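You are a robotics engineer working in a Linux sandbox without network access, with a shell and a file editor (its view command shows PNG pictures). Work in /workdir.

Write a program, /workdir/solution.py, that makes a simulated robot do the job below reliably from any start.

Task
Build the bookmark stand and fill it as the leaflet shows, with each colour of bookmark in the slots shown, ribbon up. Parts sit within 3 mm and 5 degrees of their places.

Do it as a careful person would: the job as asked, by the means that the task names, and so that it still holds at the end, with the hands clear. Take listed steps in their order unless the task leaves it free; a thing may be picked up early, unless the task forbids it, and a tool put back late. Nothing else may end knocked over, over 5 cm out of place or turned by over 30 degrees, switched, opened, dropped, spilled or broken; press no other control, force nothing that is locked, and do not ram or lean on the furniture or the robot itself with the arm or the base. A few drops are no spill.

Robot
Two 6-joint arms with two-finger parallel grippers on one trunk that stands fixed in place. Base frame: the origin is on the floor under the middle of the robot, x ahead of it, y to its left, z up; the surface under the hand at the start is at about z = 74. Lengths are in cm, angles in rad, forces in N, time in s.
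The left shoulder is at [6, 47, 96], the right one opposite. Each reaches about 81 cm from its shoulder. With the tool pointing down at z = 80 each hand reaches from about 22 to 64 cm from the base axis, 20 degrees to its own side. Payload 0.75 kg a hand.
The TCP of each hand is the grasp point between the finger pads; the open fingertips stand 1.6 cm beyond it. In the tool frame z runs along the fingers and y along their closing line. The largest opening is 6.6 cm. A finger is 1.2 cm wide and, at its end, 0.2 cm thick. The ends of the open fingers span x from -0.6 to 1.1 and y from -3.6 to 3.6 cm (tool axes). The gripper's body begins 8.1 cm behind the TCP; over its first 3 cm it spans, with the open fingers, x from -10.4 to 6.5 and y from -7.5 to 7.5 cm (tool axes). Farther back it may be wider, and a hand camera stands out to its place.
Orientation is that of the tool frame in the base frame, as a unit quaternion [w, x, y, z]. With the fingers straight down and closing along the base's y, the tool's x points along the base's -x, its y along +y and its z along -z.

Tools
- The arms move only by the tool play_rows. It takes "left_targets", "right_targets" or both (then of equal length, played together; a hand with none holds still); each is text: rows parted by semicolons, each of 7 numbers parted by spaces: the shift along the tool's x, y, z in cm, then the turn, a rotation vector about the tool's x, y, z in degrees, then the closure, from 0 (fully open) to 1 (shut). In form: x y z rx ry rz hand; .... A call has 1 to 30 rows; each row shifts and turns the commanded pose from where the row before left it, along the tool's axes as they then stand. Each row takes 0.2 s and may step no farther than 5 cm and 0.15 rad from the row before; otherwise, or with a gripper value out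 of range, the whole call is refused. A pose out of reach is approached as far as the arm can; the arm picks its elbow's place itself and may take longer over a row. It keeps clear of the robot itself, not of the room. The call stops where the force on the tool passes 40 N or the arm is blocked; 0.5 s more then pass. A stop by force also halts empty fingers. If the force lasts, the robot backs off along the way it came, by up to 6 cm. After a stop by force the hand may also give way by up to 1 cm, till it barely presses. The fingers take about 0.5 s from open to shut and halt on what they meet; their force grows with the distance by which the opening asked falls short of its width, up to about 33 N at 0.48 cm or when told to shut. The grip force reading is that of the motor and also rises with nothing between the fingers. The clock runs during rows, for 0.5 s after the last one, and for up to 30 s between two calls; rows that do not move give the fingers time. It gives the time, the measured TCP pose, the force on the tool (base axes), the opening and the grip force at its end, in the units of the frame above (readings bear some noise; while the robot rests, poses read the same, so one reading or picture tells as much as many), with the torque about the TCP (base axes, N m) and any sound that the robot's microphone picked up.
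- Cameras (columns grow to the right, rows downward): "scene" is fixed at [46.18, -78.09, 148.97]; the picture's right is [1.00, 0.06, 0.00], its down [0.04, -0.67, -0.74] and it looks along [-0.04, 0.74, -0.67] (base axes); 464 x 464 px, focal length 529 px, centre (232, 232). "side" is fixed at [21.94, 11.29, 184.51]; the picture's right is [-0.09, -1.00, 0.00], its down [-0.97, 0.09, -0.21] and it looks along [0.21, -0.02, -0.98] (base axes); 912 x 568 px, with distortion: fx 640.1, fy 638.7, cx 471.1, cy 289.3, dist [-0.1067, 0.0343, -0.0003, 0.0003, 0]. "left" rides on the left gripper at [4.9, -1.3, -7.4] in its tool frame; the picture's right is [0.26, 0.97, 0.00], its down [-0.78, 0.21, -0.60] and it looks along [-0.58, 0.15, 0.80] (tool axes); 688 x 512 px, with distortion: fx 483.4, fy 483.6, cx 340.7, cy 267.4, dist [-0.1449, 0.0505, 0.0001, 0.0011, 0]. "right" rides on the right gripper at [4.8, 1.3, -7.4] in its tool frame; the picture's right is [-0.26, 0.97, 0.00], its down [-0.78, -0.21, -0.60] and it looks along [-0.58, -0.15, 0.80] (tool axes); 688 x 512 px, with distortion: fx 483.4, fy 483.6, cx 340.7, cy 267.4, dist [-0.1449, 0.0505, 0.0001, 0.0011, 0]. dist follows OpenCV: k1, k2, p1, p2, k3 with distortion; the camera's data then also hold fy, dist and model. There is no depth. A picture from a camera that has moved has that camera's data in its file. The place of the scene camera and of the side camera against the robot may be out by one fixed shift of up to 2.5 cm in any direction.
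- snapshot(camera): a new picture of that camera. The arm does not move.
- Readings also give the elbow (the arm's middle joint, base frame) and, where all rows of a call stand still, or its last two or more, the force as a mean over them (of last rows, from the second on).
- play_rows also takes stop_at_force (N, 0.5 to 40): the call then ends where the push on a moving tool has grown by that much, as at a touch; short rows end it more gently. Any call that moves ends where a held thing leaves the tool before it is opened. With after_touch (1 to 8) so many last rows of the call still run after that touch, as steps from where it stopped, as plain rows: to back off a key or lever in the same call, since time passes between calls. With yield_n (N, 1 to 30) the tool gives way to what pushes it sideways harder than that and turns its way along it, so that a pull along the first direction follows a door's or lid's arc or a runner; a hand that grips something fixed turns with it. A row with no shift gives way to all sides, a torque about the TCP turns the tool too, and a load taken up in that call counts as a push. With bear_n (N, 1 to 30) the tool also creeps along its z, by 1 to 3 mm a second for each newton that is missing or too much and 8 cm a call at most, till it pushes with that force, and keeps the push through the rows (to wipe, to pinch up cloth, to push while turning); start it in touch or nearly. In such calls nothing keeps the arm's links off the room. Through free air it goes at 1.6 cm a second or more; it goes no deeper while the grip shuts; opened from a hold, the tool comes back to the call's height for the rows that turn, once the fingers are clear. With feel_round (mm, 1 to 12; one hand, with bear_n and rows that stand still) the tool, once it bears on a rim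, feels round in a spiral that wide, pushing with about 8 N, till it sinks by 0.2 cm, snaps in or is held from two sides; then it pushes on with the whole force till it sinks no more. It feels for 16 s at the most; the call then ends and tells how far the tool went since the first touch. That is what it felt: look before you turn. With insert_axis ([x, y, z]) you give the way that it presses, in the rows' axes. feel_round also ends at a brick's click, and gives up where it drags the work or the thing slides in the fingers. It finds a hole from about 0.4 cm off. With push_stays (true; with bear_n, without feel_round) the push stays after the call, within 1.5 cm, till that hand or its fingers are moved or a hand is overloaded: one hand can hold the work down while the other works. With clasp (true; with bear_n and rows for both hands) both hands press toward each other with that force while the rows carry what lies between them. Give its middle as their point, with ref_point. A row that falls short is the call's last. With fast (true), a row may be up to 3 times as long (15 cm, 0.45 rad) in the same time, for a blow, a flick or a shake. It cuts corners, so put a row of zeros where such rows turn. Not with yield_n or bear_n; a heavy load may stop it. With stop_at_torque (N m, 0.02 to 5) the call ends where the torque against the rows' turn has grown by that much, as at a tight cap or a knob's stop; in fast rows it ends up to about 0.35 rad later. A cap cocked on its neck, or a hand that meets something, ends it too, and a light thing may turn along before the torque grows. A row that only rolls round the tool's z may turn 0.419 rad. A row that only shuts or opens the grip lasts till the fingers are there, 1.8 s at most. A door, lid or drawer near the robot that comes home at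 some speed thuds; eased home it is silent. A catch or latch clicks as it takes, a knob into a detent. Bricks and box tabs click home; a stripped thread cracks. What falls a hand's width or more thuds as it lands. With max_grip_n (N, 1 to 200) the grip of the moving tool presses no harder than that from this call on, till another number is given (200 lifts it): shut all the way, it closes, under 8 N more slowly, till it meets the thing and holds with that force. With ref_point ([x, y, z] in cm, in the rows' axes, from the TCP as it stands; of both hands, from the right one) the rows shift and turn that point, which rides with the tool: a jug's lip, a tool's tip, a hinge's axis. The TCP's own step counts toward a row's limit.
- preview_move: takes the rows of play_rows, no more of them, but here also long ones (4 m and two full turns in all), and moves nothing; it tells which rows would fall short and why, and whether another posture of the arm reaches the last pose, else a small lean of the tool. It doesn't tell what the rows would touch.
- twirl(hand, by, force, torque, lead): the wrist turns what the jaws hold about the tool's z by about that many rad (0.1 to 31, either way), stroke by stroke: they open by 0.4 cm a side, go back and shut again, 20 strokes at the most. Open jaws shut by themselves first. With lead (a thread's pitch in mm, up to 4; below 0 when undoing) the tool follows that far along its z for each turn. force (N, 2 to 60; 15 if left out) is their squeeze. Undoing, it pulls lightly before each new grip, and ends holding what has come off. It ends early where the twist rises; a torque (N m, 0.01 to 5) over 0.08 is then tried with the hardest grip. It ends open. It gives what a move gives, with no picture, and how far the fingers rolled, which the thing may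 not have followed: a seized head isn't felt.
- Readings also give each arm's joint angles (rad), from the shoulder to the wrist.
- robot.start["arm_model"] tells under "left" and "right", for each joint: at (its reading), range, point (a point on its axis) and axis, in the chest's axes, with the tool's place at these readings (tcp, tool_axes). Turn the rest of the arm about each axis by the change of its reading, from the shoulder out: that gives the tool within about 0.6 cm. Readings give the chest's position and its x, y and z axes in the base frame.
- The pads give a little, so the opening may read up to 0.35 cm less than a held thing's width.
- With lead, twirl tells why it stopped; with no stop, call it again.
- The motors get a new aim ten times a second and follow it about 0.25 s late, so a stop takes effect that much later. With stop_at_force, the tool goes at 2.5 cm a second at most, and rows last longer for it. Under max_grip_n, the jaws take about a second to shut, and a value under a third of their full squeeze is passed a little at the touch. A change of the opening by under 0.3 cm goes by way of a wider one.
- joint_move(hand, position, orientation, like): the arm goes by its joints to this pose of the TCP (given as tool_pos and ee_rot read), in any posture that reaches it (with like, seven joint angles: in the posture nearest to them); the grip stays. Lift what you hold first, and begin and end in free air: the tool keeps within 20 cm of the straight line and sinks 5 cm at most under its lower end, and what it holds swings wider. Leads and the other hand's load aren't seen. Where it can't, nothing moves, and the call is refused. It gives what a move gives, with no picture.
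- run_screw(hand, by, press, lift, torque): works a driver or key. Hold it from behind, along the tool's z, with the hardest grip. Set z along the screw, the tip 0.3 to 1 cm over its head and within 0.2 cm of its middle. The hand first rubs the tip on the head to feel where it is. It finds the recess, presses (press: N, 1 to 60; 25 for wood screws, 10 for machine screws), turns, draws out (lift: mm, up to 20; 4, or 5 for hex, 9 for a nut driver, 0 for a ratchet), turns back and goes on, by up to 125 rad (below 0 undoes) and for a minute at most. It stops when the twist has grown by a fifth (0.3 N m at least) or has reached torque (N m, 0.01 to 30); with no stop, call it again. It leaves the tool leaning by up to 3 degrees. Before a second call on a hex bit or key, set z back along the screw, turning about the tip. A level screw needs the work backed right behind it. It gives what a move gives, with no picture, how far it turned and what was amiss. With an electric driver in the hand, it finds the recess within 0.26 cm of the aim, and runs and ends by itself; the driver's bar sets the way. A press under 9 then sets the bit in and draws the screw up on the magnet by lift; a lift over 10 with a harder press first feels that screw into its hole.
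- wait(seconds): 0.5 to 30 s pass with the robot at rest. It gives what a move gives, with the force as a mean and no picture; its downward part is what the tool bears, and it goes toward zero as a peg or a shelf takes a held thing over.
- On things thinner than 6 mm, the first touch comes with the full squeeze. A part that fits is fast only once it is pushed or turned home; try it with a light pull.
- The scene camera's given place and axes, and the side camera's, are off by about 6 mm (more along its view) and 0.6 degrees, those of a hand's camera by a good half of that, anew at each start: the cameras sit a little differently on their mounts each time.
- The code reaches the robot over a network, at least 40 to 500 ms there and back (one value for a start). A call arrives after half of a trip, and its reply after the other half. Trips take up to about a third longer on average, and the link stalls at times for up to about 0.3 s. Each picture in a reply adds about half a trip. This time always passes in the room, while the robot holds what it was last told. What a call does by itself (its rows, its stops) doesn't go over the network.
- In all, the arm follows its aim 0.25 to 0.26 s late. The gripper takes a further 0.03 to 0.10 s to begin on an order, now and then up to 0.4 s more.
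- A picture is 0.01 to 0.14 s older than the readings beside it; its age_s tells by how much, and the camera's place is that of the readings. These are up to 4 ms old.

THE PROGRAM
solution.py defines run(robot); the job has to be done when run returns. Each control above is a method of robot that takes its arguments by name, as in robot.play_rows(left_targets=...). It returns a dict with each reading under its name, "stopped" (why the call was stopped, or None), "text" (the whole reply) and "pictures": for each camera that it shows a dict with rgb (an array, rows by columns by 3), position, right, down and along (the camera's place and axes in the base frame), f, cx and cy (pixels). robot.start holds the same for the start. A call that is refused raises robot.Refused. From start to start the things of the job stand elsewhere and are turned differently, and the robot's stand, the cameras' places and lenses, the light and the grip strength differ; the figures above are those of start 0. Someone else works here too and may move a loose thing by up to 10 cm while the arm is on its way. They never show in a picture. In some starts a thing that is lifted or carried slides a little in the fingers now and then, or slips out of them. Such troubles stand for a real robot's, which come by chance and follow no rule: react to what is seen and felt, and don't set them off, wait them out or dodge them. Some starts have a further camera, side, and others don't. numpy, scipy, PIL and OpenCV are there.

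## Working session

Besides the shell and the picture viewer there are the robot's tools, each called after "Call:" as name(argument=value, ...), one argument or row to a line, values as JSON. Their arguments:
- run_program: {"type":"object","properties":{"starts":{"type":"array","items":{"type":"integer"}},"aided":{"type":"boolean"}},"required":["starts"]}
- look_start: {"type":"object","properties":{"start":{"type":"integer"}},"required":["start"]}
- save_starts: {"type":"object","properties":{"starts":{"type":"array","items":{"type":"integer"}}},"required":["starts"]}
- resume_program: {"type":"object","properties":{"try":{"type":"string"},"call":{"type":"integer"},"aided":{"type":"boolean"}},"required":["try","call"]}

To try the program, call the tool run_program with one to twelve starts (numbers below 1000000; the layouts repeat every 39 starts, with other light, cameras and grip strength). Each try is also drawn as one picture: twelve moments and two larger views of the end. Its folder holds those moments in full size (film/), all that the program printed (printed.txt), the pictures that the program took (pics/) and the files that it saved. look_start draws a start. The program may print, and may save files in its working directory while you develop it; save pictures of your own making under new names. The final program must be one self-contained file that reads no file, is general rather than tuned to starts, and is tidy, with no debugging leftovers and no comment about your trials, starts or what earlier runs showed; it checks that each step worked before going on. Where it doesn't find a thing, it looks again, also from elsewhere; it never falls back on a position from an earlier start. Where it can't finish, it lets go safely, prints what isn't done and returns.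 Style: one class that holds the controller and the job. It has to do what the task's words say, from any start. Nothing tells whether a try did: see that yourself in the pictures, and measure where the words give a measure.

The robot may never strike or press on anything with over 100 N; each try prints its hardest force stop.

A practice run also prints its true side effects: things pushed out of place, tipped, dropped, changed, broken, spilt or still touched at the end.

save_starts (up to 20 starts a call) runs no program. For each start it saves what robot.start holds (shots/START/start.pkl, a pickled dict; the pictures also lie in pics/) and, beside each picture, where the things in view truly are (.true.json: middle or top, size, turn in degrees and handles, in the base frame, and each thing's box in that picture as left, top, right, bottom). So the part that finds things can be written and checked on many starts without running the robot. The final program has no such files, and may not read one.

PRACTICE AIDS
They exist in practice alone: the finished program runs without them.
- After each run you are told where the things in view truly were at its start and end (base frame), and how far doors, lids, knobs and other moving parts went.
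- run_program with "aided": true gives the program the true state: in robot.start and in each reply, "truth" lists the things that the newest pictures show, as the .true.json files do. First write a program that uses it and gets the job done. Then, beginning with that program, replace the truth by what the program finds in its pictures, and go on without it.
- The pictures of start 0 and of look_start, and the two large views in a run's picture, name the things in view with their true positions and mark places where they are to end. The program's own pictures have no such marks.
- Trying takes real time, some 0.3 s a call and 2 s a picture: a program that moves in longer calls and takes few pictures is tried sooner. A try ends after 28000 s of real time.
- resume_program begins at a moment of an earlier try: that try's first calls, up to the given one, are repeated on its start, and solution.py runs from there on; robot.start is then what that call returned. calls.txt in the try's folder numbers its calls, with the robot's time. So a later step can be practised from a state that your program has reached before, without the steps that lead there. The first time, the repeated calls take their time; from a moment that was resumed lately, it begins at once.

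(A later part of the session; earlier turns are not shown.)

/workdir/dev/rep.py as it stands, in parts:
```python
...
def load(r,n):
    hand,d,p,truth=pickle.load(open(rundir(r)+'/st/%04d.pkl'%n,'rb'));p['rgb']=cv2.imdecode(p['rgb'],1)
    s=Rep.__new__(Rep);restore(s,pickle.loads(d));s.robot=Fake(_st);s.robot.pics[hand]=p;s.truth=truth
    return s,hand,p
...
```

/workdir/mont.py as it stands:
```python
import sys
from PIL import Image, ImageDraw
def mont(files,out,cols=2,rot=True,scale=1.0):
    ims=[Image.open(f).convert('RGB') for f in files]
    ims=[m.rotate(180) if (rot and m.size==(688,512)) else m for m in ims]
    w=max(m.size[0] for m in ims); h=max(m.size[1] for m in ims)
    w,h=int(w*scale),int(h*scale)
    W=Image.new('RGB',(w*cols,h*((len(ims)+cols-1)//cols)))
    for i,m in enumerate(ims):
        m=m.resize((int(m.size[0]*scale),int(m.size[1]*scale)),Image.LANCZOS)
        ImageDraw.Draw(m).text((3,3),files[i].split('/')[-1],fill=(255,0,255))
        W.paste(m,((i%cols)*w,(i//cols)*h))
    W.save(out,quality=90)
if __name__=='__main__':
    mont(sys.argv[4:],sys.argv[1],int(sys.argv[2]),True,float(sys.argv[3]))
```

```bash
cd /workdir/dev; ./lg 039_121 | awk '{print}' | sed -n 1,200p | grep -n "" | sed -n 30,110p | cut -c1-200; ls ../runs/039_start121; cat ../runs/039_start121/printed.txt | head
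```

```text
30:79 ends rail 2 -.5 335.902 344.99 [.77 .9 .52] [1. .78 .91 .52]
31:79 PLACED right side [-.03 -.03 .05 .1 .07 .08]
32:79 STEP left side
33:79 grasp side 2 2.076 [.5 0. 1.2] 20 -2.014 12.001
34:83 at grasp [-.05 .13 -.21 .08 .33 .2]
35:84 width .6 [-.06 -.01 -.11 .34 .16 .16]
36:90 in hand [.1 -.01 -.11 -.41 -.2 .07]
37:93 ends rail 1 1.5 54.304 63.614 [.73 .5 .65] [0. .41 .55 .17]
38:93 hover [.05 -.24 1.75 .05 -.22 1.77] [.03 .02 .03 .17 .14 .16]
39:94 settled [.06 -.09 1.52 .06 -.08 1.55] [0. 0. 0.]
40:95 entry 1.0 [-.06 .08 .6 -.06 .08 .63] [1.2, -1.4, 4.2]
41:96 seen [-.01 .09 .55 -.02 .05 .61]
42:97 down [-.03 -.08 -.03 -.03 -.02 -.03] [-1.3, 3.6, 5.4]
43:98 seen [-.02 -.09 .01 -.02 -.06 .01]
44:102 PLACED left side [-.04 -.06 .03 .16 .08 .36]
45:102 STEP back board
46:104 grasp back board .0 [0. 0. 3.7] 0 -92.03 .0
47:110 at grasp [.09 -.11 .22 .54 .22 -.48]
48:111 width .31 [.13 -.04 .37 .27 .29 -.44]
49:116 refit rail 1 [-.09 .2 .01 .04 -.14 .27] .937 .767
50:117 in hand [-.05 .02 .32 -.15 .34 .47]
51:120 hover [-.04 .37 3.36 -.04 .24 3.45] [.03 .04 .04 .23 .14 .15]
52:121 settled [-.04 .05 2.88 -.04 .13 2.92] [0. 0. 0.]
53:122 entry 2.4 [-.1 .11 2.11 -.1 .02 2.05] [-.4, .8, 2.0]
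54:124 seen [-.11 .04 1.78 -.11 -.04 1.8]
55:125 settled [-.11 .02 1.52 -.11 -.05 1.54] [0. 0. 0.]
56:126 entry 1.0 [.07 .09 .78 .07 .06 .93] [.6, -.3, 2.0]
57:128 seen [.06 .04 .47 .06 .06 .68]
58:129 down [0. -.02 -.02 0. .05 .1] [-4.3, 7.6, .2]
59:130 seen [-.03 -.02 -.03 -.03 .05 .05]
60:134 PLACED back board [-.04 -.01 -.04 .15 .02 .07]
61:134 STEP back rail
62:134 grasp rail 1 3.0 [0. 0. 1.] 0 -92.132 .0
63:141 at grasp [.11 .26 0. .03 .04 -.41]
64:143 width 2.33 [.06 .09 .1 -.26 .09 -.42]
65:151 in hand [-.03 -.01 .12 -.74 .17 -.27]
66:153 refit rail 1 [.1 .06 .12 .38 -.33 .04] .936 .863
67:154 hover [-.06 .23 2.22 -.06 .26 2.2] [.03 .03 .03 .31 .14 .12]
68:157 settled [.01 .4 1.91 .01 .32 1.85] [0. 0. 0.]
69:158 entry 1.6 [.13 .31 1.09 .13 .35 1.11] [-.2, -.2, 1.9]
70:159 seen [.05 .32 1.08 .05 .36 1.06]
71:159 settled [.05 .32 1.08 .05 .36 1.06] [0. 0. 0.]
72:160 entry .8 [.06 .2 .24 .06 .24 .3] [1.8, -.5, 1.9]
73:161 seen [.05 .18 .23 .05 .23 .23]
74:162 down [.07 .12 -.11 .07 .12 -.04] [.3, -.8, 2.1]
75:163 seen [.1 .13 -.07 .1 .14 .08]
76:167 PLACED back rail [.03 .02 -.02 .84 -.03 -.04]
77:167 STEP front rail
78:167 grasp rail 2 2.178 [0. 0. .55] 0 -92.043 .0
79:172 TROUBLE the rail 2 has moved
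80:176 grasp rail 2 2.178 [0. 0. .55] 0 87.981 .0
81:182 at grasp [0. -.04 0. -.07 .03 -.16]
82:183 width 2.36 [.11 -.08 0. .04 -.02 .05]
83:186 TEXT ['stopped in row 8 (left hand): the held thing left the tool; the commanded pose is now the measured one']
84:186 DROP rail 2 [34.84 27.35 86.19 .98 .29 69.21] .0 st position: [-.01, -.02, 96.0]
85:chest axes: [[1.0, .0, .0], [.0, 1.0, .0], [.0, .0, 1.0]]
86:stopped in row 8 (left hand): the held thing left the tool; the commanded pose is now the measured one
87:186 TROUBLE the rail 2 slipped out of the fingers
88:191 roll rail 2 90 [35.88 31.21 74.03 -.59 -.2 68.37]
89:191 grasp rail 2 4.799 [0. 0. 1.] 15 101.969 .0
90:197 at grasp [-.06 .08 .15 -.37 -.07 .16]
91:198 width 2.15 [-.03 .04 .15 -.27 -.01 .16]
92:210 grasp rail 2 2.239 [0. 0. .55] 0 -91.974 .0
93:216 at grasp [.04 -.16 -.08 .11 .14 .29]
94:217 width 2.34 [.08 -.25 -.11 .32 .24 .29]
95:225 in hand [.01 .02 -.49 .26 -.07 .22]
96:228 hover [-.09 -.27 2.19 -.09 -.3 2.16] [.02 .03 .02 .43 .12 .13]
97:231 settled [-.06 .19 1.91 -.06 -.01 1.84] [0. 0. 0.]
98:232 entry 1.6 [.03 .07 1.17 .03 .12 1.19] [1.5, .3, 1.7]
99:233 seen [.06 .03 1.2 .06 .1 1.24]
100:233 settled [.06 .03 1.2 .06 .1 1.24] [0. 0. 0.]
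101:234 entry .8 [-.08 .04 .34 -.08 .11 .27] [-3.5, 5.3, 1.2]
102:235 seen [-.03 .07 .29 -.03 .1 .45]
103:236 down [-.08 .1 -.04 -.08 .11 -.04] [-3.6, 7.5, 4.5]
104:237 seen [-.08 .07 -.01 -.08 .15 -.1]
105:241 PLACED front rail [-.06 .16 -.08 .72 .28 .28]
106:241 STEP sign
107:241 grasp sign .0 [0. 0. 2.3] 0 -92.111 .0
108:247 at grasp [.1 -.13 .16 .56 .12 -.12]
109:248 width .3 [.18 -.07 .11 .46 .36 0.]
110:255 in hand [-.06 -.27 .09 -6.18 .13 .21]
calls.txt
film
film.png
log.txt
moves.pkl
pics
printed.txt
solution.py
st
Trouble: the rail 2 has moved.
Trouble: the rail 2 slipped out of the fingers.
The stand is built and filled.
```

```bash
cd /workdir/dev; ./lg 039_121 | sed -n 1,30p | cut -c1-200; cat d17.py; OMP_NUM_THREADS=1 python3 d17.py 039_121 1 66 2>&1 | cut -c1-170 | head -70
```

```text
2 STEP sort_bookmarks
10 refit holder [-.51 .72 -.01 .15 .05 -1.73] .628 .48
12 colours 0 [2 0 3 1 1 3 2 0] [.3 .39 .94 .94 .74 .91 0. .31]
14 colours 50 [2 0 3 1 1 3 0 2] [.64 .37 .95 .95 .83 .94 .18 .19]
16 colours -50 [2 0 3 1 1 3 2 0] [.81 .46 .96 .95 .88 .96 0. .34]
19 colours 100 [2 0 3 1 1 3 0 2] [.8 .51 .97 .96 .89 .97 .39 .56]
19 STEP bring_base
19 slide right 1.267 .291
19 grasp rail 2 1.65 [0. 0. .55] 0 60.0 .0
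21 ends rail 2 -6.0 145.117 193.46 [.9 .67 .79] [1. .67 .78 .21]
23 ends rail 2 -5.5 207.334 259.65 [.91 .74 .74] [1. .8 .82 .34]
25 at grasp [.07 -.01 -.05 -.28 .1 .05]
26 width 2.36 [.03 -.01 -.11 -.33 -.04 -0.]
44 at grasp [-.09 -.02 -.01 -.09 -.14 .27]
45 width 1.24 [.08 .04 .03 -.06 .11 .11]
53 STEP right side
53 grasp side 1 .833 [.5 0. 1.2] 15 -2.178 4.0
58 at grasp [.12 -.07 -.09 -.05 .17 -.07]
59 width .56 [.01 0. -.36 .09 .12 .22]
65 ends rail 2 -1.0 365.464 379.19 [.79 .89 .54] [1. .78 .91 .54]
66 in hand [.24 0. .04 -.01 -.08 .01]
68 ends rail 2 -1.0 393.7 410.356 [.81 .86 .52] [1. .85 .89 .54]
69 hover [.03 -.01 1.85 .03 .03 1.82] [.02 .02 .03 .17 .15 .15]
71 settled [.02 .15 1.28 .02 .13 1.28] [0. 0. 0.]
72 entry 1.0 [.06 -0. .51 .06 -.01 .53] [-.1, .8, 2.4]
73 ends rail 2 -1.0 304.19 317.754 [.77 .88 .51] [1. .85 .92 .56]
73 seen [-0. -.02 .57 -0. -.01 .56]
74 down [-.13 -.07 .11 -.13 -.06 .1] [-3.2, 9.8, 4.4]
75 seen [-.03 -.08 .08 -.03 -.07 .07]
79 ends rail 2 -.5 335.902 344.99 [.77 .9 .52] [1. .78 .91 .52]
from rep import *
r=sys.argv[1];a,b=map(int,sys.argv[2:4]);s,_,_=load(r,nums(r)[0])
for m in moves(r):
    if a<=m['n']<=b:
        L=s.links[m['hand']];T=forward(L,m['q1'])[0];C=forward(L,m['c'][-1])[0]
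        print(m['n'],m['hand'][0],m['by'][-3:],T[:3,3],T[:3,2],'cmd-is',(C-T)[:3,3],'F',m['F'],m['o'])
2 l ['travel', 'glide', 'follow'] [ 33.41  33.78 107.03] [ 0.02 -0.   -1.  ] cmd-is [-0.13  0.34 -0.  ] F [4.7, -4.5, 2.1] 6.6
5 r ['travel', 'glide', 'follow'] [ 33.95 -26.28 105.78] [ 0.05  0.02 -1.  ] cmd-is [-0.1   0.12  0.15] F [5.2, 3.9, 2.5] 6.6
8 l ['travel', 'glide', 'follow'] [ 27.72  11.35 105.54] [ 0.05  0.05 -1.  ] cmd-is [-0.02 -0.2   0.95] F [-2.9, 7.0, -3.9] 6.6
10 r ['travel', 'glide', 'follow'] [ 33.97 -32.77 101.63] [ 0.29  0.01 -0.96] cmd-is [ 0.35 -0.19  0.64] F [4.3, 3.1, 2.6] 6.6
12 r ['travel', 'glide', 'follow'] [ 42.14 -48.42  95.72] [ 0.35  0.37 -0.86] cmd-is [ 0.07 -0.14  0.29] F [1.9, 0.2, 3.3] 6.6
14 r ['travel', 'glide', 'follow'] [ 44.35 -20.76  95.3 ] [ 0.21 -0.32 -0.92] cmd-is [0.26 0.4  0.88] F [-5.1, -5.9, -0.6] 6.6
16 r ['travel', 'glide', 'follow'] [ 54.81 -44.06  96.19] [-0.    0.22 -0.98] cmd-is [ 0.13 -0.15  0.54] F [2.7, 0.0, 1.6] 6.6
19 l ['travel', 'glide', 'follow'] [34.1   0.21 86.58] [ 0.02  0.04 -1.  ] cmd-is [ 0.58 -0.32  1.  ] F [-6.1, 10.1, -0.4] 6.6
21 l ['reach_for', 'move', 'follow'] [34.25  0.37 79.36] [ 0.03  0.04 -1.  ] cmd-is [ 0.28 -0.15  0.6 ] F [-1.5, 1.6, 2.5] 6.6
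23 l ['pick_up', 'reach_for', 'grip'] [34.13  0.38 79.25] [ 0.02  0.04 -1.  ] cmd-is [ 0.28 -0.41  1.64] F [5.4, -7.9, -2.0] 4.0
24 l ['reach_for', 'move', 'follow'] [34.21  0.35 76.14] [ 0.02  0.05 -1.  ] cmd-is [ 0.6  -0.56  0.95] F [-4.9, 8.1, 2.6] 4.0
25 l ['pick_up', 'reach_for', 'grip'] [34.19  0.32 76.19] [ 0.01  0.04 -1.  ] cmd-is [ 0.42 -0.64  1.51] F [4.9, -7.7, 0.9] 2.36
26 l ['pick_up', 'move', 'follow'] [34.17  0.39 79.53] [ 0.01  0.05 -1.  ] cmd-is [ 0.63 -1.    2.77] F [0.3, -1.0, -4.7] 2.36
27 l ['park', 'pick_up', 'grip'] [34.22  0.38 79.64] [ 0.02  0.05 -1.  ] cmd-is [ 0.31 -0.6   1.52] F [3.1, -4.7, -2.2] 2.36
28 l ['travel', 'glide', 'follow'] [33.61 40.31 80.2 ] [-0.03  0.03 -1.  ] cmd-is [0.21 0.21 0.09] F [0.4, -0.6, 1.6] 2.33
30 l ['park', 'move', 'follow'] [33.67 40.3  76.4 ] [-0.03  0.02 -1.  ] cmd-is [ 0.18  0.22 -0.12] F [-0.7, 0.6, 11.5] 2.33
31 l ['park', 'let_go', 'grip'] [33.53 40.39 76.24] [-0.04  0.03 -1.  ] cmd-is [ 0.73 -0.19  0.61] F [0.3, -0.5, -3.3] 3.53
32 l ['let_go', 'move', 'follow'] [33.65 40.39 80.25] [-0.03  0.03 -1.  ] cmd-is [ 0.87 -0.19  0.84] F [0.7, -0.2, -3.6] 3.53
33 l ['park', 'let_go', 'grip'] [33.8  40.29 80.28] [-0.03  0.02 -1.  ] cmd-is [0.37 0.02 0.44] F [2.3, -1.2, -2.2] 6.6
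35 r ['travel', 'glide', 'follow'] [ 53.48 -18.68  86.69] [ 0.16  0.04 -0.99] cmd-is [0.12 0.26 0.62] F [1.5, 0.0, 3.2] 6.6
37 r ['bring_base', 'reach_for', 'grip'] [ 53.49 -18.65  86.64] [ 0.17  0.04 -0.99] cmd-is [0.45 0.11 1.58] F [5.9, 4.8, 0.2] 2.05
38 r ['reach_for', 'move', 'follow'] [ 53.51 -18.82  78.64] [ 0.17  0.04 -0.99] cmd-is [ 0.43 -0.07  0.55] F [1.0, 1.1, 2.2] 2.05
40 r ['bring_base', 'reach_for', 'grip'] [ 53.52 -18.75  78.6 ] [ 0.17  0.05 -0.98] cmd-is [0.55 0.26 1.5 ] F [5.4, 4.5, -1.7] 2.05
41 r ['reach_for', 'move', 'follow'] [ 53.38 -18.79  77.23] [ 0.16  0.04 -0.99] cmd-is [0.93 0.21 1.13] F [-7.7, -4.4, 2.6] 2.05
42 r ['bring_base', 'reach_for', 'settle'] [ 53.61 -18.75  77.48] [ 0.16  0.04 -0.99] cmd-is [0.85 0.19 1.07] F [-9.2, -4.2, 2.4] 2.05
43 r ['reach_for', 'move', 'follow'] [ 53.71 -18.73  76.34] [ 0.16  0.04 -0.99] cmd-is [0.13 0.37 0.61] F [1.4, 0.9, 2.3] 2.05
44 r ['bring_base', 'reach_for', 'grip'] [ 53.54 -18.67  76.28] [ 0.16  0.04 -0.99] cmd-is [0.91 0.36 1.65] F [0.0, 0.1, -0.3] 1.24
45 r ['bring_base', 'glide', 'follow'] [29.33 -8.22 76.23] [ 0.15  0.02 -0.99] cmd-is [-0.19  1.09  0.82] F [-1.6, -7.7, 1.1] 1.24
47 r ['bring_base', 'move', 'follow'] [29.36 -8.15 76.27] [ 0.15  0.02 -0.99] cmd-is [-0.23  1.02  0.77] F [-1.3, -8.6, 2.2] 1.24
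48 r ['bring_base', 'let_go', 'grip'] [29.19 -8.12 76.28] [ 0.15  0.02 -0.99] cmd-is [0.4  0.76 1.1 ] F [-1.6, -2.5, -0.5] 1.64
49 r ['let_go', 'move', 'follow'] [29.15 -7.97 80.2 ] [ 0.14  0.02 -0.99] cmd-is [0.43 0.87 1.86] F [-0.4, -1.1, -3.9] 1.64
50 r ['bring_base', 'let_go', 'grip'] [29.11 -7.93 80.39] [ 0.14  0.02 -0.99] cmd-is [0.21 0.63 0.98] F [-1.8, -4.2, -0.7] 6.59
51 r ['travel', 'glide', 'follow'] [23.13 -7.03 93.76] [ 0.02  0.15 -0.99] cmd-is [-0.06  0.62  1.55] F [1.7, 3.3, -2.2] 6.59
53 l ['travel', 'glide', 'follow'] [63.56 34.33 85.97] [ 0.03 -0.22 -0.98] cmd-is [0.41 0.27 1.03] F [-8.6, 1.0, 1.8] 6.6
56 l ['pick_up', 'reach_for', 'grip'] [63.42 34.47 85.96] [ 0.02 -0.22 -0.98] cmd-is [0.53 0.08 1.97] F [-3.4, 0.1, -1.7] 2.36
57 l ['reach_for', 'move', 'follow'] [63.44 34.44 80.37] [ 0.02 -0.23 -0.97] cmd-is [0.52 0.16 0.81] F [-4.8, -0.8, 2.1] 2.36
58 l ['pick_up', 'reach_for', 'grip'] [63.5  34.42 80.66] [ 0.02 -0.23 -0.97] cmd-is [ 0.73 -0.07  1.67] F [-11.5, 1.5, 0.0] 0.56
59 l ['pick_up', 'move', 'follow'] [63.62 34.28 84.24] [ 0.02 -0.23 -0.97] cmd-is [0.8  0.08 3.04] F [2.1, -0.1, -3.9] 0.56
60 l ['take_part', 'pick_up', 'grip'] [63.66 34.35 84.34] [ 0.03 -0.23 -0.97] cmd-is [ 0.57 -0.08  1.85] F [-3.6, 1.1, -0.7] 0.56
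61 r ['travel', 'glide', 'follow'] [ 27.46 -41.82 108.35] [ 0.01  0.05 -1.  ] cmd-is [-0.25 -0.02  0.25] F [3.7, 1.6, 2.0] 6.59
62 l ['travel', 'glide', 'follow'] [30.05 -6.92 82.05] [ 0.28  0.03 -0.96] cmd-is [ 0.05 -0.21  0.59] F [-0.3, 1.3, 2.6] 0.56
63 r ['travel', 'glide', 'follow'] [ 29.89 -24.58  91.52] [ 0.06  0.42 -0.9 ] cmd-is [-0.11  0.26  0.3 ] F [1.4, 0.5, 3.6] 6.59
66 l ['insert', 'move', 'follow'] [30.32 -6.64 80.1 ] [ 0.28  0.02 -0.96] cmd-is [ 0.45 -0.16  0.55] F [1.0, -2.5, 2.1] 0.56
```

```bash
cd /workdir; ls runs/039_start121/film; ls runs/039_start121/pics | sed -n 30,70p | tr '\n' ' '; sed -n 30,66p runs/039_start121/calls.txt | cut -c1-80
```

```text
00_0s.png
01_40s.png
02_91s.png
03_131s.png
04_191s.png
05_310s.png
06_457s.png
07_710s.png
08_834s.png
09_979s.png
10_1210s.png
11_1374s.png
030_left.png 046_left.json 046_left.png 050_right.json 050_right.png 053_right.json 053_right.png 071_right.json 071_right.png 075_left.json 075_left.png 087_right.json 087_right.png 088_left.json 088_left.png 090_right.json 090_right.png 091_left.json 091_left.png 096_right.json 096_right.png 098_right.json 098_right.png 102_right.json 102_right.png 105_left.json 105_left.png 115_right.json 115_right.png 116_left.json 116_left.png 118_right.json 118_right.png 119_left.json 119_left.png 123_right.json 123_right.png 125_right.json 125_right.png 129_right.json 129_right.png 30 70.1 s play_rows
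31 72.7 s play_rows
32 74.2 s play_rows
33 76.2 s play_rows
34 77.6 s play_rows
35 77.8 s snapshot
36 84.6 s play_rows
37 84.8 s snapshot
38 86.6 s play_rows
39 89.2 s play_rows
40 89.5 s snapshot
41 91.2 s play_rows
42 92.5 s play_rows
43 93.7 s play_rows
44 95.3 s play_rows
45 96.7 s play_rows
46 103.5 s play_rows
47 104.7 s play_rows
48 105.8 s play_rows
49 107.3 s play_rows
50 109.3 s play_rows
51 110.7 s play_rows
52 115.3 s play_rows
53 115.6 s snapshot
54 123.2 s play_rows
55 125.0 s play_rows
56 125.3 s snapshot
57 127.1 s play_rows
58 129.7 s play_rows
59 131.1 s play_rows
60 133.3 s play_rows
61 134.7 s play_rows
62 139.5 s play_rows
63 145.9 s play_rows
64 151.5 s play_rows
65 151.7 s snapshot
66 152.5 s snapshot
```

```bash
cd /workdir/dev; cat job.py | sed -n 1,300p
```

```text
#---

    def survey(self):
        """Looks the table over from one place after another until all that is needed is found; tells whether it is."""
        def needed():
            return [name for name in self.missing() if name == "base" or not any(map(self.held, HANDS))]

        spots = [("left", 48, 34, 0), ("right", 50, -26, 0), ("left", 42, 4, -30), ("left", 32, 34, -20),
                 ("right", 42, -4, 40), ("right", 50, -40, 20), ("left", 30, 12, -60), ("left", 42, 50, 10),
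                 ("right", 32, -20, 50), ("left", 54, 16, -20), ("right", 56, -14, 30), ("left", 26, 48, 30)]
        last_seen = [self.where(name)[:3, 3] for name in needed()]
        nearby = [(HANDS[int(y < 0)], x, y, heading) for heading in (None, 30, -30) for x, y, z in last_seen if z > 0]
        for hand, x, y, heading in 2 * (nearby + spots):
            if needed() and not self.held(hand):
                self.look_at(hand, (x, y, TABLE + 2), 42, heading, 62)
        if needed():
            print(f"Cannot find: {', '.join(needed())}.")
        return not needed()

    # ------------------------------------------------------------ handling parts

    def strain_of(self, hand, poses, opening, *ignore):
        """A cost for gripping a part at these tool poses; infinite where the arm cannot or may not go."""
        margin = self.reach(hand, poses).min()
        if margin < 0:
            return np.inf
        balls = hand_balls(hand, opening)
        fingers = self.clearance(hand, poses, balls[:8], ignore, other=False).min()
        body = self.clearance(hand, poses, balls[8:], ignore, other=False).min()
        if fingers < -0.6 or body < 0.2:
            return np.inf
        return 150 * max(0.2 - margin, 0) ** 2 + 3 * max(0.2 - fingers, 0) + max(1.5 - body, 0)

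    def upright(self, name):
        """The pose in which to take a thing. A bookmark that is drawn out leaning wedges in its slot."""
        pose = self.where(name)
        return flat(*pose[:3, 3], yaw_of(pose)) if name in BOOKMARKS else pose

    def choose_lean(self, hand, grasp):
        """Lets the hand lean a little sideways as it takes hold, where that helps its reach; gives the cost."""
        least = np.inf
        for lean in sorted(range(-grasp.lean, grasp.lean + 1, 4), key=abs):
            levering = abs(lean) * grasp.width / 5
            if levering < least:
                tool = frame(grasp.point, turn("x", lean)) @ frame(-grasp.point) @ grasp.tool
                start = self.upright(grasp.name) @ tool
                poses = np.array([start, raised(start, 4)])
                cost = levering + self.strain_of(hand, poses, grasp.opening, grasp.name)
                if cost < least:
                    least, grasp.taking = cost, tool
        return least

    def choose_grasp(self, hand, grasps, places, lift):
        """The easiest of some ways to take a part and set it down at one of some places."""
        best = Record(cost=np.inf)
        depths = {grasp.name: self.where(grasp.name)[0, 3] * (grasp.name in BOOKMARKS) for grasp in grasps}
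        for grasp in sorted(grasps, key=lambda grasp: grasp.cost):
            body, balls = self.nodes[grasp.name].shape, hand_balls(hand, grasp.opening)[8:]
            if grasp.cost > best.cost:
                break
            if (box_distance(apply(grasp.tool, balls[:, :3]), body.low, body.high) < balls[:, 3] + 0.3).any():
                continue
            cost = grasp.cost + self.choose_lean(hand, grasp) + 0.5 * (depths[grasp.name] - min(depths.values()))
            cost += 5 * self.misses.count((grasp.name, *grasp.point[:2]))
            if cost > best.cost:
                continue
            for index, place in enumerate(places):
                end = np.array([place @ grasp.tool, raised(place @ grasp.tool, lift)])
                whole = cost + self.strain_of(hand, end, grasp.release, grasp.name, "back board")
                if whole < best.cost:
                    best = Record(**{**vars(grasp), "cost": whole, "place": index})
        if best.cost == np.inf:
            raise Trouble(f"the {hand} arm has no way to take {' or '.join(depths)} to its place")
        self.note("grasp", best.name, best.cost, best.point, int(np.degrees(np.arcsin(-best.tool[2, 0])).round()), yaw_of(places[best.place] @ best.tool @ frame(rotation=DOWN)), 57.3 * norm(untwist(inv(best.tool) @ best.taking)[3:]))
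        return best

    def height_over(self, grasp):
        """How far a thing stands out above the point where it is pinched."""
        rotation = self.where(grasp.name)[:3, :3]
        return ((self.nodes[grasp.name].shape.points - grasp.point) @ rotation[2]).max()

    def reach_for(self, hand, grasp):
        """Closes the fingers on a thing, guided by the hand's camera."""
        name, tips, top = grasp.name, FINGERTIP[None], self.height_over(grasp)

        def goal(height, aim=1.0):
            return raised(self.upright(name) @ frame(aim * grasp.offset) @ grasp.taking, height)

        def look_again():
            self.look(hand, name)
            if not self.known(name) or separation(expected, goal(0)) > 3:
                raise Trouble(f"the {name} has moved")

        expected = goal(0)
        self.travel(hand, goal(max(top + 1.5, TABLE + 11 - apply(expected, FINGERTIP)[2])))
        look_again()
        if self.clearance(hand, goal(top + 1.5)[None], ignore=[name])[0] < 1:
            self.grip(hand, grasp.opening)
        for _ in range(3):
            if self.miss(hand, goal(top + 1.5), tips) > 0.6:
                self.move(hand, goal(top + 1.5), speed=2.0)
                look_again()
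        self.grip(hand, grasp.opening)
        for aim in (1.15, 1.55, 0.75):
            if grasp.offset.any():
                self.move(hand, goal(top + 0.4, aim))
                self.settle(hand, goal(top + 0.4, aim), tips)
            self.move(hand, goal(0, aim), speed=1.2, learn=not grasp.offset.any())
            self.note("at grasp", inv(goal(0)) @ self.where(hand))
            if not grasp.offset.any() or (self.where(hand) - goal(0))[2, 3] < top - 0.3:
                break
            self.move(hand, raised(self.where(hand), 1.5), learn=False)
            self.loosen(name, NUDGE)
            look_again()
        self.settle(hand, goal(0, aim), tips, 0.2 if top > 1 else 0.1)
        width = self.grip(hand, 0, max_grip_n=FULL_GRIP)
        self.note("width", width, inv(goal(0)) @ self.where(hand))
        if not max(0.12, grasp.width - 0.35) < width < grasp.width + 0.25:
            self.grip(hand, grasp.opening)
            self.move(hand, goal(top + 2))
            self.loosen(name, SETTLING)
            self.misses.append((name, *grasp.point[:2]))
            raise Trouble(f"the fingers missed the {name}")
        grasp.places = [(self.nodes[name].parent, self.nodes[name].pose)]
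        turned = inv(grasp.tool)[:3, :3]
        point = apply(self.relative(name, hand), grasp.point) * (1, 0, 1)
        self.add(name, hand, frame(point - turned @ grasp.point, turned), self.play_in_grip(grasp))
        self.arms[hand].grasp = grasp

    def play_in_grip(self, grasp):
        about_tips = adjoint(frame(grasp.point))
        return about_tips @ spread(0.15, 0.03, 0.15, 0.3 if grasp.name in BOOKMARKS else 1.5, 1.2, 0.6) @ about_tips.T

    def pick_up(self, hand, grasp):
        """Lifts a thing off what it stands in. A bookmark is held lightly till it is out, so that it cannot wedge."""
        support = self.nodes[grasp.name].parent
        self.reach_for(hand, grasp)
        start = self.where(hand)
        self.move(hand, raised(start, 3.5), speed=1.0, max_grip_n=LIGHT_GRIP if grasp.name in BOOKMARKS else FULL_GRIP)
        self.grip(hand, 0, max_grip_n=FULL_GRIP)
        if support:
            self.loosen(support, NUDGE)
            if support == "holder" and self.came_along(hand, support, start):
                self.move(hand, start, speed=0.5, learn=False)
                self.let_go(hand, support)
                self.loosen(support, 16 * NUDGE)
                self.add(grasp.name, *grasp.places[0], SETTLING)
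                raise Trouble(f"the {support} came up with the {grasp.name}")

    def came_along(self, hand, support, start):
        """Whether the hand's camera sees a support better where it would hang than where it stood."""
        view, slack = self.snap(hand), spread(0.15, 0.15, 0.3, 2, 2, 0.5)
        hanging = self.relative(hand, view.camera) @ inv(start) @ self.where(support)
        fits = [self.try_fit(view, support, slack, together=True, start=pose) for pose in (None, hanging)]
        stayed, lifted = (fit.edges * fit.colour if fit else 0 for fit in fits)
        self.note("support", support, stayed, lifted)
        return lifted > max(1.2 * stayed, 0.25)

    def let_go(self, hand, parent, way=(0, 0, 1)):
        """Opens just enough, backs off and opens fully."""
        grasp = self.arms[hand].grasp
        self.attach(grasp.name, parent, SETTLING)
        self.nodes[grasp.name].tumbled = False
        self.grip(hand, grasp.release)
        self.move(hand, frame(np.multiply(way, max(self.height_over(grasp) + 1.2, 4))) @ self.where(hand), speed=1.5)
        self.grip(hand, WIDEST)

    def views_of(self, eye, step, stay=True, avoid=()):
        """Yields pictures of a step's place: from where the eye is, if it is to stay, then from elsewhere."""
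        marks = [*(leading_points(step.part) + (0, 0, step.gates[0] + 0.5)),
                 (0, 0, 12 if step.part in BOOKMARKS else 2)]
        for aside in [None] * stay + list(step.asides):
            if aside is None:
                view = self.look(eye)
            else:
                stand = self.where("base")
                heading = yaw_of(stand) + 90 + (aside if eye == "right" else -aside)
                view = self.look_at(eye, apply(stand @ step.pose, marks), 28, heading, 34 + aside / 10, avoid)
            if view and self.known("base"):
                yield view

    def watch(self, hand, step, stay=True):
        """Measures the held part against the stand with the other hand's camera."""
        grasp = self.arms[hand].grasp
        end = self.where("base") @ step.slant @ step.pose @ self.relative(hand, grasp.name)
        for view in self.views_of(OTHER[hand], step, stay, [end]):
            if self.sees(view, grasp.name, 4 * self.play_in_grip(grasp)):
                return
            self.doubt_arms(JOINT_DOUBT / 6)
        raise Trouble(f"the {grasp.name} and its place cannot be seen")

    def doubt_arms(self, doubt):
        for hand in HANDS:
            self.loosen(hand + " joints", doubt)

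    def after_contact(self, hand, step):
        """Measures anew, since the stand may have slid and the part may have shifted in the fingers."""
        self.loosen("base", NUDGE)
        self.loosen(step.part, self.play_in_grip(self.arms[hand].grasp))
        self.watch(hand, step)

    def staging(self, hand, pose):
        """A tool pose near another, with room all round and a straight way on."""
        shifts = np.array(list(product((0, -1.5, 1.5), (0, -1.5, 1.5), (1.6, 2.6, 3.8))))
        poses = frames(shifts @ self.where("base")[:3, :3].T, np.eye(3)) @ pose
        free = np.minimum(self.clearance(hand, poses, other=False), 1.4) - 0.1 * norm(shifts, axis=1)
        free += [min(self.clearance(hand, between(first, pose, (0.3, 0.6)), other=False).min(), 0.5) for first in poses]
        return poses[np.argmax(free - 9 * (self.reach(hand, poses) < 0))]

    def insert(self, hand, step):
        """Lines the held part up over its place, watched by the other hand, and lowers it in."""
        name, arm, depth = step.part, self.arms[hand], step.gates[0]
        slack = 4 * self.play_in_grip(arm.grasp)

        def goal(height, lead=(0, 0, 0)):
            return frame(lead) @ self.where("base") @ raised(step.slant @ step.pose, height) @ self.relative(hand, name)

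        def tips():
            return apply(self.relative(name, hand), leading_points(name))

        def height():
            return self.misfit(step)[:, 2].max()

        def passes(gate):
            """The arm drifts about as much as the fit allows, so it may take several light tries, each aimed off."""
            lead = np.zeros(3)
            for attempt in range(4):
                if attempt or height() > gate + 0.7:
                    self.move(hand, goal(gate + 0.4, lead), speed=0.4, learn=False)
                if attempt and (name in BOOKMARKS or attempt % 2 == 0):
                    self.after_contact(hand, step)
                    self.sees(self.look(hand), name, slack)
                self.settle(hand, goal(gate + 0.35, lead), tips(), 0.17)
                self.note("settled", self.misfit(step).ravel(), lead)
                self.move(hand, goal(gate - 0.45, lead), speed=0.3, learn=False)
                self.note("entry", gate, self.misfit(step).ravel(), self.reading[hand + "_contact_force"])
                if height() > gate - 0.3 and np.abs(self.misfit(step)[:, :2]).max() < 0.2:
                    self.play(hand, [raised(arm.command, -0.3)] * 2)
                self.after_contact(hand, step)
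                self.note("seen", self.misfit(step).ravel())
                if height() < gate - 0.2:
                    return True
                if norm(self.misfit(step) - (0, 0, gate), axis=1).max() > 1.2:
                    break
                if height() > gate + 0.25:  # it was stopped, so it is lower than it seems
                    self.nodes[name].pose = self.nodes[name].pose @ frame((0, 0, gate - height()))
                lead -= (apply(self.where(hand), tips()) - apply(goal(0), tips())).mean(0) * (0.5, 0.5, 0)
            return False

        def seats():
            self.move(hand, goal(-0.15), speed=0.4, learn=False)
            self.note("down", self.misfit(step).ravel(), self.reading[hand + "_contact_force"])
            self.after_contact(hand, step)
            self.note("seen", self.misfit(step).ravel())
            return np.abs(self.misfit(step)).max() < min(step.gates[-1] - 0.4, 0.6)

        self.travel(hand, self.staging(hand, goal(depth + 0.6)))
        for _ in range(4):
            self.loosen(name, slack)
            self.watch(hand, step, stay=False)
            self.sees(self.look(hand), name, slack)
            self.note("in hand", arm.grasp.tool @ self.relative(name, hand))
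            self.move(hand, goal(depth + 0.6), speed=1.0)
            self.watch(hand, step)
            self.sees(self.look(hand), name, slack)
            self.note("hover", self.misfit(step).ravel(), np.sqrt(np.diag(self.doubt_of(name, "base"))) * (1, 1, 1, 57, 57, 57))
            if all(passes(gate) for gate in step.gates) and seats():
                return
            way_out = depth + 0.8 - self.misfit(step)[:, 2].min()
            self.move(hand, raised(self.where(hand), way_out), speed=0.6, learn=False)
            self.loosen("base", NUDGE)
            self.doubt_arms(JOINT_DOUBT / 16)
            step.asides = np.roll(step.asides, -1)
        raise Trouble(f"the {name} does not go in")

    def confirm(self, eye, step):
        """Checks that a part sits in its place, from more sides if in doubt."""
        seen = False
        for view in self.views_of(eye, step):
            if self.sees(view, step.part, 4 * SETTLING):
                seen = True
                self.note("PLACED", step.label, inv(step.pose) @ self.relative(step.part, "base"))
                if self.sits(step):
                    lean = untwist(inv(step.pose) @ self.relative(step.part, "base")) * (0, 0, 0, 1, 0, 0)
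                    self.add(step.part, "base", step.pose @ twist(lean * (step.part in BOOKMARKS)), SEATED)
                    step.done = True
                    return
            self.loosen(step.part, SETTLING)
        if not seen or step.kind == "rail" and np.abs(self.misfit(step)).max() > 2:
            self.lose(step.part)
        raise Trouble(f"the {step.label} does not sit in its place")

    def misfit(self, step):
        """How far the leading points of a step's part are from their places."""
        points = leading_points(step.part)
        place = step.slant @ step.pose if self.nodes[step.part].parent in HANDS else step.pose
        return apply(inv(place) @ self.relative(step.part, "base"), points) - points

    def sits(self, step):
        """Whether a part is in its place. A bookmark's foot cannot be seen there, but its slot leaves it no play."""
```

```bash
cd /workdir/dev; cat job.py | sed -n 300,570p
```

```text
        """Whether a part is in its place. A bookmark's foot cannot be seen there, but its slot leaves it no play."""
        misfit = norm(self.misfit(step) * ((0.6, 0.6, 1) if step.part in BOOKMARKS else 1), axis=1).max()
        return misfit < 0.3 and abs(self.lean_of(step)) < 8

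    def take_part(self, hand, step):
        """Picks up the part for a step, unless it has fallen into its place."""
        places = [step.pose] if step.kind in ("side", "sign") else [step.pose, step.pose @ HALF_TURN]
        if step.part:
            step.pose = min(places, key=lambda place: separation(place, self.relative(step.part, "base")))
            if self.sits(step):
                return
        used, cramped = [other.part for other in self.steps], step.label == "back rail"
        names = [step.part] if step.part else [name for name in self.things() if name not in used and (
            name.startswith(step.kind) or self.nodes[name].shape.colour == step.kind)]
        grasps = [grasp for name in names for grasp in grasps_of(name) if grasp.point[2] >= 1 or not cramped]
        grasp = self.choose_grasp(hand, grasps, self.where("base") @ step.slant @ places, step.gates[0] + 2.2)
        if cramped:
            grasp.release = grasp.width + 0.35
        self.pick_up(hand, grasp)
        step.part, step.pose = grasp.name, places[grasp.place]
        grasp.places.append(("base", step.pose))

    def fit_part(self, step):
        """One step of the leaflet: takes a part unless it is in hand, puts it in and checks it."""
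        hand = "right" if step.kind in PALETTE else "left"
        if not self.held(hand):
            self.right_rails()
            self.take_part(hand, step)
        if self.held(hand):
            self.insert(hand, step)
            self.let_go(hand, "base")
            node, drop = self.nodes[step.part], untwist(inv(step.slant @ step.pose) @ step.pose)
            node.pose = node.pose @ twist(drop)
            self.loosen(step.part, np.outer(drop, drop) / 3)
        self.confirm(OTHER[hand], step)

    def lean_of(self, step):
        """By how many degrees a step's part leans toward the back of the stand."""
        return np.degrees(np.arcsin(self.relative(step.part, "base")[1, 2]))

    def straighten(self, step):
        """Sets a leaning bookmark upright.

        At full lean its foot is against the far wall of the slot. Nudged just past upright, it rests on that wall.
        """
        name, way = step.part, np.sign(self.lean_of(step))
        hand, yaw = ("left", 180) if step.pose[0, 3] < 0 else ("right", 0)
        rail = min(RAILS, key=lambda rail: abs(self.relative(rail, "base")[1, 3] - step.pose[1, 3]))

        def over_slot():
            line = self.relative(rail, "base")
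            x, _, z = step.pose[:3, 3]
            return self.where("base") @ frame((x, line[1, 3] + (x - line[0, 3]) * line[1, 0] / line[0, 0], z + 13.3))

        def goal(aside, height=0.0):
            return over_slot() @ frame((0, way * aside, height), facing(yaw, -15)) @ frame(-FINGERTIP)

        top, tips = abs(np.radians(self.lean_of(step))) * 13.5, FINGERTIP[None]
        self.grip(hand, 1.5)
        self.travel(hand, goal(top, 6))
        self.move(hand, goal(top, 2.5))
        self.settle(hand, goal(top, 2.5), tips, 0.2)
        self.move(hand, goal(top), *([goal(1.6)] if top < 0.85 else []), goal(0.2), speed=0.7)
        self.look(hand)
        if not self.known("base"):
            raise Trouble("the stand has moved")
        self.move(hand, goal(-0.3), speed=0.2, learn=False)
        self.settle(hand, goal(-0.3), tips, 0.12)
        self.grip(hand, 0.45, max_grip_n=LIGHT_GRIP)
        self.note("nudge", name, self.lean_of(step), way * apply(inv(over_slot()) @ self.where(hand), FINGERTIP)[1], self.reading[hand + "_opening"], apply(inv(over_slot()) @ self.where(hand), FINGERTIP)[2], self.steps.index(step) - 6)
        self.grip(hand, 2.2, max_grip_n=FULL_GRIP)
        self.move(hand, goal(0, 6), speed=2.0)

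    def inspect(self):
        """Looks at the stand from both ends and checks that every part is still in its place."""
        points = apply(self.where("base"), [(0, -2.2, 19), (0, 3.4, 22), (0, -6, 6)])
        heading, verdicts = yaw_of(self.where("base")) + 90, {step.part: [] for step in self.steps}
        for hand, aside in (("left", -55), ("right", 55)):
            self.grip(hand, WIDEST)
            view = self.look_at(hand, points, 34, heading + aside, 40)
            for name in verdicts.keys() & (view.fits if view else ()):
                if view.fits[name].amount > 30:
                    verdicts[name].append(self.sees(view, name, SETTLING))
        if not self.known("base"):
            raise Trouble("the stand has moved")
        for step in self.steps:
            step.done = any(verdicts[step.part] or [True]) and self.sits(step)

    def tidy_bookmarks(self):
        """Straightens the bookmarks that have tipped in their slots, the back row first."""
        self.inspect()
        for limit in (1.9, 1.9, 2.1, 2.1, 2.2, 2.3):
            self.note("leans", np.array([self.lean_of(step) for step in self.steps[6:]]))
            leaning = [step for step in self.steps[::-1]
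                       if step.done and step.part in BOOKMARKS and abs(self.lean_of(step)) > limit]
            if not leaning:
                break
            for step in leaning:
                self.straighten(step)
            self.inspect()

    # ------------------------------------------------------------ bringing the base within reach

    def slide_path(self, start, goal, ignore):
        """Poses along which the base can slide to a goal, and how clear of other things it stays."""
        outline = self.nodes["base"].shape.probes * (1, 1, 0) + (0, 0, 0.4)
        first = np.array([*start[:2, 3], yaw_of(start)])
        last = np.array([*goal[:2, 3], first[2] + wrap(yaw_of(goal) - first[2])])
        parts = np.linspace(0, 1, 21)[:, None]
        best = (-np.inf, None)
        for attempt in range(80):
            bow = (first + last) / 2 + self.rng.normal(size=3) * (10, 10, 40) * min(attempt / 20, 1)
            spots = (1 - parts) ** 2 * first + 2 * parts * (1 - parts) * bow + parts ** 2 * last
            poses = frames(spots * (1, 1, 0) + (0, 0, TABLE), turn("z", spots[:, 2:]))
            points = outline @ poses[:, :3, :3].transpose(0, 2, 1) + poses[:, None, :3, 3]
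            free = self.distances(points, [*self.family("base"), *ignore], table=False).clip(max=points[..., 0] - 19)
            spare = (free.min(1) - np.minimum(1.5, free[0].min() - 0.3 + 2 * parts[:, 0])).min()
            best = max(best, (spare, poses), key=lambda item: item[0])
            if spare >= 0:
                break
        return best

    def park(self, name, zone, roll=0):
        """Lays a rail aside, out of a zone given by points. Rolled far enough, it tips onto its next face."""
        body = self.nodes[name].shape
        probes = body.probes * (1, 1, 0) + (0, 0, 0.4)
        spots = [flat(x, y, TABLE, yaw) for x, y, yaw in product(range(22, 42, 2), range(24, 58, 4), range(0, 180, 30))]
        spots += [self.where("rack") @ frame((0, y, 0.8)) for y in (-4, -6.5, -9)]
        scores = []
        for spot in spots:
            points, ignore = apply(spot, probes), [name] if spot[2, 3] < TABLE + 0.4 else [name, "rack"]
            free = min(self.distances(points, ignore, table=False).min(), cdist(points, zone).min() - 2)
            scores.append(min(free, 2.4 + free / 8) - 0.1 * max(norm(spot[:2, 3] - (42, 34)), 9))
        places = [spots[index] @ half @ tipped(body, roll)
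                  for index in np.argsort(scores)[::-1][:20 if roll else 3] for half in (np.eye(4), HALF_TURN)]
        grasps = [grasp for grasp in grasps_of(name) if grasp.point[2] == 1 or not roll]
        grasp = self.choose_grasp("left", grasps, places, 4)
        self.pick_up("left", grasp)
        end = places[grasp.place] @ self.relative("left", name)
        self.travel("left", raised(end, 4))
        self.move("left", end, speed=0.8, learn=False)
        self.let_go("left", None, places[grasp.place][:3, 2])

    def right_rails(self):
        """Rolls a rail that has fallen over until its slots are on top."""
        for name in 4 * RAILS:
            roll = self.nodes[name].shape.roll
            if roll:
                self.note("roll", name, roll, self.where(name))
                self.park(name, apply(self.where("base"), self.nodes["base"].shape.probes), -52 * np.sign(roll))
                self.lose(name)
                if not self.survey():
                    raise Trouble(f"the {name} has rolled away")
        if any(self.nodes[name].shape.roll for name in RAILS):
            raise Trouble("a rail does not come upright")

    def bring_base(self):
        """Slides the base, pinched by the wall outside a slot, to where both arms can work on it."""
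        self.right_rails()
        start, best = self.where("base"), Record(cost=np.inf)
        for goal in (WORKPLACE, WORKPLACE @ HALF_TURN):
            spare, path = self.slide_path(start, goal, RAILS)
            for hand, grasp in product(HANDS, grasps_of("base")):
                cost = grasp.cost - 4 * min(spare, 0) + abs(wrap(yaw_of(goal) - yaw_of(start))) / 60
                if cost < best.cost:
                    poses = np.array([raised(start, 3), *path[::4], raised(goal, 4)]) @ grasp.tool
                    cost += self.strain_of(hand, poses, grasp.opening, "base", *RAILS)
                if cost < best.cost:
                    best = Record(**{**vars(grasp), "cost": cost, "hand": hand, "path": path, "spare": spare})
        if best.cost == np.inf:
            raise Trouble("the base is out of reach")
        self.note("slide", best.hand, best.cost, best.spare)
        zone = np.vstack([apply(pose, self.nodes["base"].shape.probes) for pose in best.path])
        for name in RAILS:
            if cdist(apply(self.where(name), self.nodes[name].shape.probes), zone).min() < 2.5:
                self.park(name, zone)
                self.look("left")
        hand = best.hand
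        self.reach_for(hand, best)
        path = best.path @ self.relative(hand, "base")
        path[:, 2, 3] = self.where(hand)[2, 3]
        try:
            self.make_way(OTHER[hand], path[::4])
            self.glide(hand, np.array([self.where(hand), *path[2:]]), 1.3)
            self.move(hand, self.where(hand), learn=False)
        finally:
            self.let_go(hand, None)
            pose = self.where("base")
            self.add("base", None, flat(*pose[:2, 3], TABLE, wrap(yaw_of(pose) + 90, 180) - 90), 16 * NUDGE + FLATNESS)
        self.look_at(hand, pose[:3, 3], 32)
        if not self.base_in_place():
            raise Trouble("the base has not arrived")

    def base_in_place(self):
        offset = inv(WORKPLACE) @ self.where("base")
        return self.known("base") and norm(offset[:2, 3]) < 3 and abs(yaw_of(offset)) < 7

    def make_way(self, hand, poses):
        """Sends a hand home if it stands near any of these poses of the other."""
        other = OTHER[hand]
        if self.arm_gap(hand, *arm_balls(self.links[other], poses, self.load_balls(other))).min() < 4:
            self.travel(hand, HOME[hand])

    # ------------------------------------------------------------ the job

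    def put_down(self, hand):
        """Sets what a hand holds on a free spot of the table."""
        name = self.held(hand)
        points = apply(self.where(name), self.nodes[name].shape.points[::5])
        shifts = self.rng.uniform((-20, -30, 0), (20, 30, 0), (300, 3)) + (0, 0, TABLE + 0.1 - points[:, 2].min())
        poses, points = frames(shifts, np.eye(3)) @ self.where(hand), points + shifts[:, None]
        free = self.distances(points, table=False).min(1)
        barred = (self.reach(hand, poses) < 0.05) | (self.clearance(hand, raised(poses, 4), other=False) < 2)
        goal = poses[np.argmax(free - 99 * barred)]
        self.travel(hand, raised(goal, 4))
        self.move(hand, goal, speed=0.8, learn=False)
        self.let_go(hand, None)
        self.lose(name)

    def back_off(self, keep):
        """Lifts both hands clear and empties them, except of the parts to keep."""
        for hand in HANDS:
            if self.clearance(hand, self.where(hand)[None], other=False)[0] < 1:
                self.move(hand, raised(self.where(hand), 4), speed=1.0, learn=False)
            if not self.held(hand):
                self.grip(hand, WIDEST)
            elif self.held(hand) not in keep:
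                self.put_down(hand)

    def retire(self):
        self.back_off(keep=())
        for hand in HANDS:
            self.travel(hand, HOME[hand])

    def persist(self, action, *arguments):
        """Tries a piece of the job up to six times, first looking for what is missing; tells whether it worked.

        A part stays in the hand between tries. Only a rail can be laid down and taken anew, and at times it is.
        """
        self.note("STEP", arguments[0].label if arguments else action.__name__)
        for attempt in range(6):
            try:
                if attempt:
                    self.back_off(keep=[step.part for step in self.steps if step.kind != "rail" or attempt % 2])
                if action != self.retire and not self.survey():
                    return False
                action(*arguments)
                return True
            except (Trouble, self.robot.Refused, np.linalg.LinAlgError) as trouble:
                print(f"Trouble: {trouble}.")
                self.note("TROUBLE", str(trouble))
        return False

    def work(self):
        for hand in HANDS:
            self.calibrate_camera(hand, self.snap(hand))
        if self.persist(self.sort_bookmarks) and self.persist(self.bring_base):
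            self.build()
        self.persist(self.retire)
        undone = [step.label for step in self.steps if not step.done]
        print(f"Not in place: {', '.join(undone)}." if undone else "The stand is built and filled.")
        self.note("DONE", undone)

    def build(self):
        if all(step.done or self.persist(self.fit_part, step) for step in self.steps):
            self.persist(self.tidy_bookmarks)


def run(robot):
    BookmarkStand(robot).work()
```

```bash
cd /workdir; python3 mont.py my/m.jpg 3 1 runs/039_start121/film/02_91s.png runs/039_start121/film/03_131s.png runs/039_start121/film/04_191s.png; python3 -c "
from PIL import Image; print(Image.open('my/m.jpg').size)"; cd dev; OMP_NUM_THREADS=1 python3 - <<'E'
import glob,pickle
for f in sorted(glob.glob('/workdir/runs/039_start121/st/*.pkl'))[:40]:
    d=pickle.load(open(f,'rb'))
    print(f[-8:],[(t['centre'],t['yaw']) for t in d[3] or [] if 'holder' in t['name']])
E
```

```text
(1920, 400)
0001.pkl [([53.5, -34.0, 75.6], -91.0)]
0002.pkl [([53.5, -34.0, 75.6], -91.0)]
0005.pkl [([53.5, -34.0, 75.6], -91.0)]
0008.pkl [([53.5, -34.0, 75.6], -91.0)]
0010.pkl [([53.5, -34.0, 75.6], -91.0)]
0012.pkl [([53.5, -34.0, 75.6], -91.0)]
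0014.pkl [([53.5, -34.0, 75.6], -91.0)]
0016.pkl [([53.5, -34.0, 75.6], -91.0)]
0019.pkl [([53.5, -34.0, 75.6], -91.0)]
0021.pkl [([53.5, -34.0, 75.6], -91.0)]
0023.pkl [([53.5, -34.0, 75.6], -91.0)]
0035.pkl [([53.5, -34.0, 75.6], -91.0)]
0037.pkl [([53.5, -34.0, 75.6], -91.0)]
0040.pkl [([53.5, -34.0, 75.6], -91.0)]
0053.pkl []
0056.pkl []
0065.pkl [([47.8, -32.2, 75.6], -69.0)]
0066.pkl [([47.8, -32.2, 75.6], -69.0)]
0068.pkl [([47.8, -32.2, 75.6], -69.0)]
0069.pkl [([47.8, -32.2, 75.6], -69.0)]
0073.pkl [([47.8, -32.2, 75.6], -69.0)]
0075.pkl [([47.8, -32.2, 75.6], -69.0)]
0079.pkl [([47.8, -32.2, 75.6], -69.0)]
0081.pkl []
0089.pkl []
0090.pkl []
0092.pkl []
0093.pkl []
0096.pkl []
0098.pkl []
0102.pkl []
0104.pkl []
0106.pkl []
0108.pkl []
0116.pkl []
0117.pkl []
0119.pkl []
0120.pkl []
0124.pkl []
0128.pkl []
```

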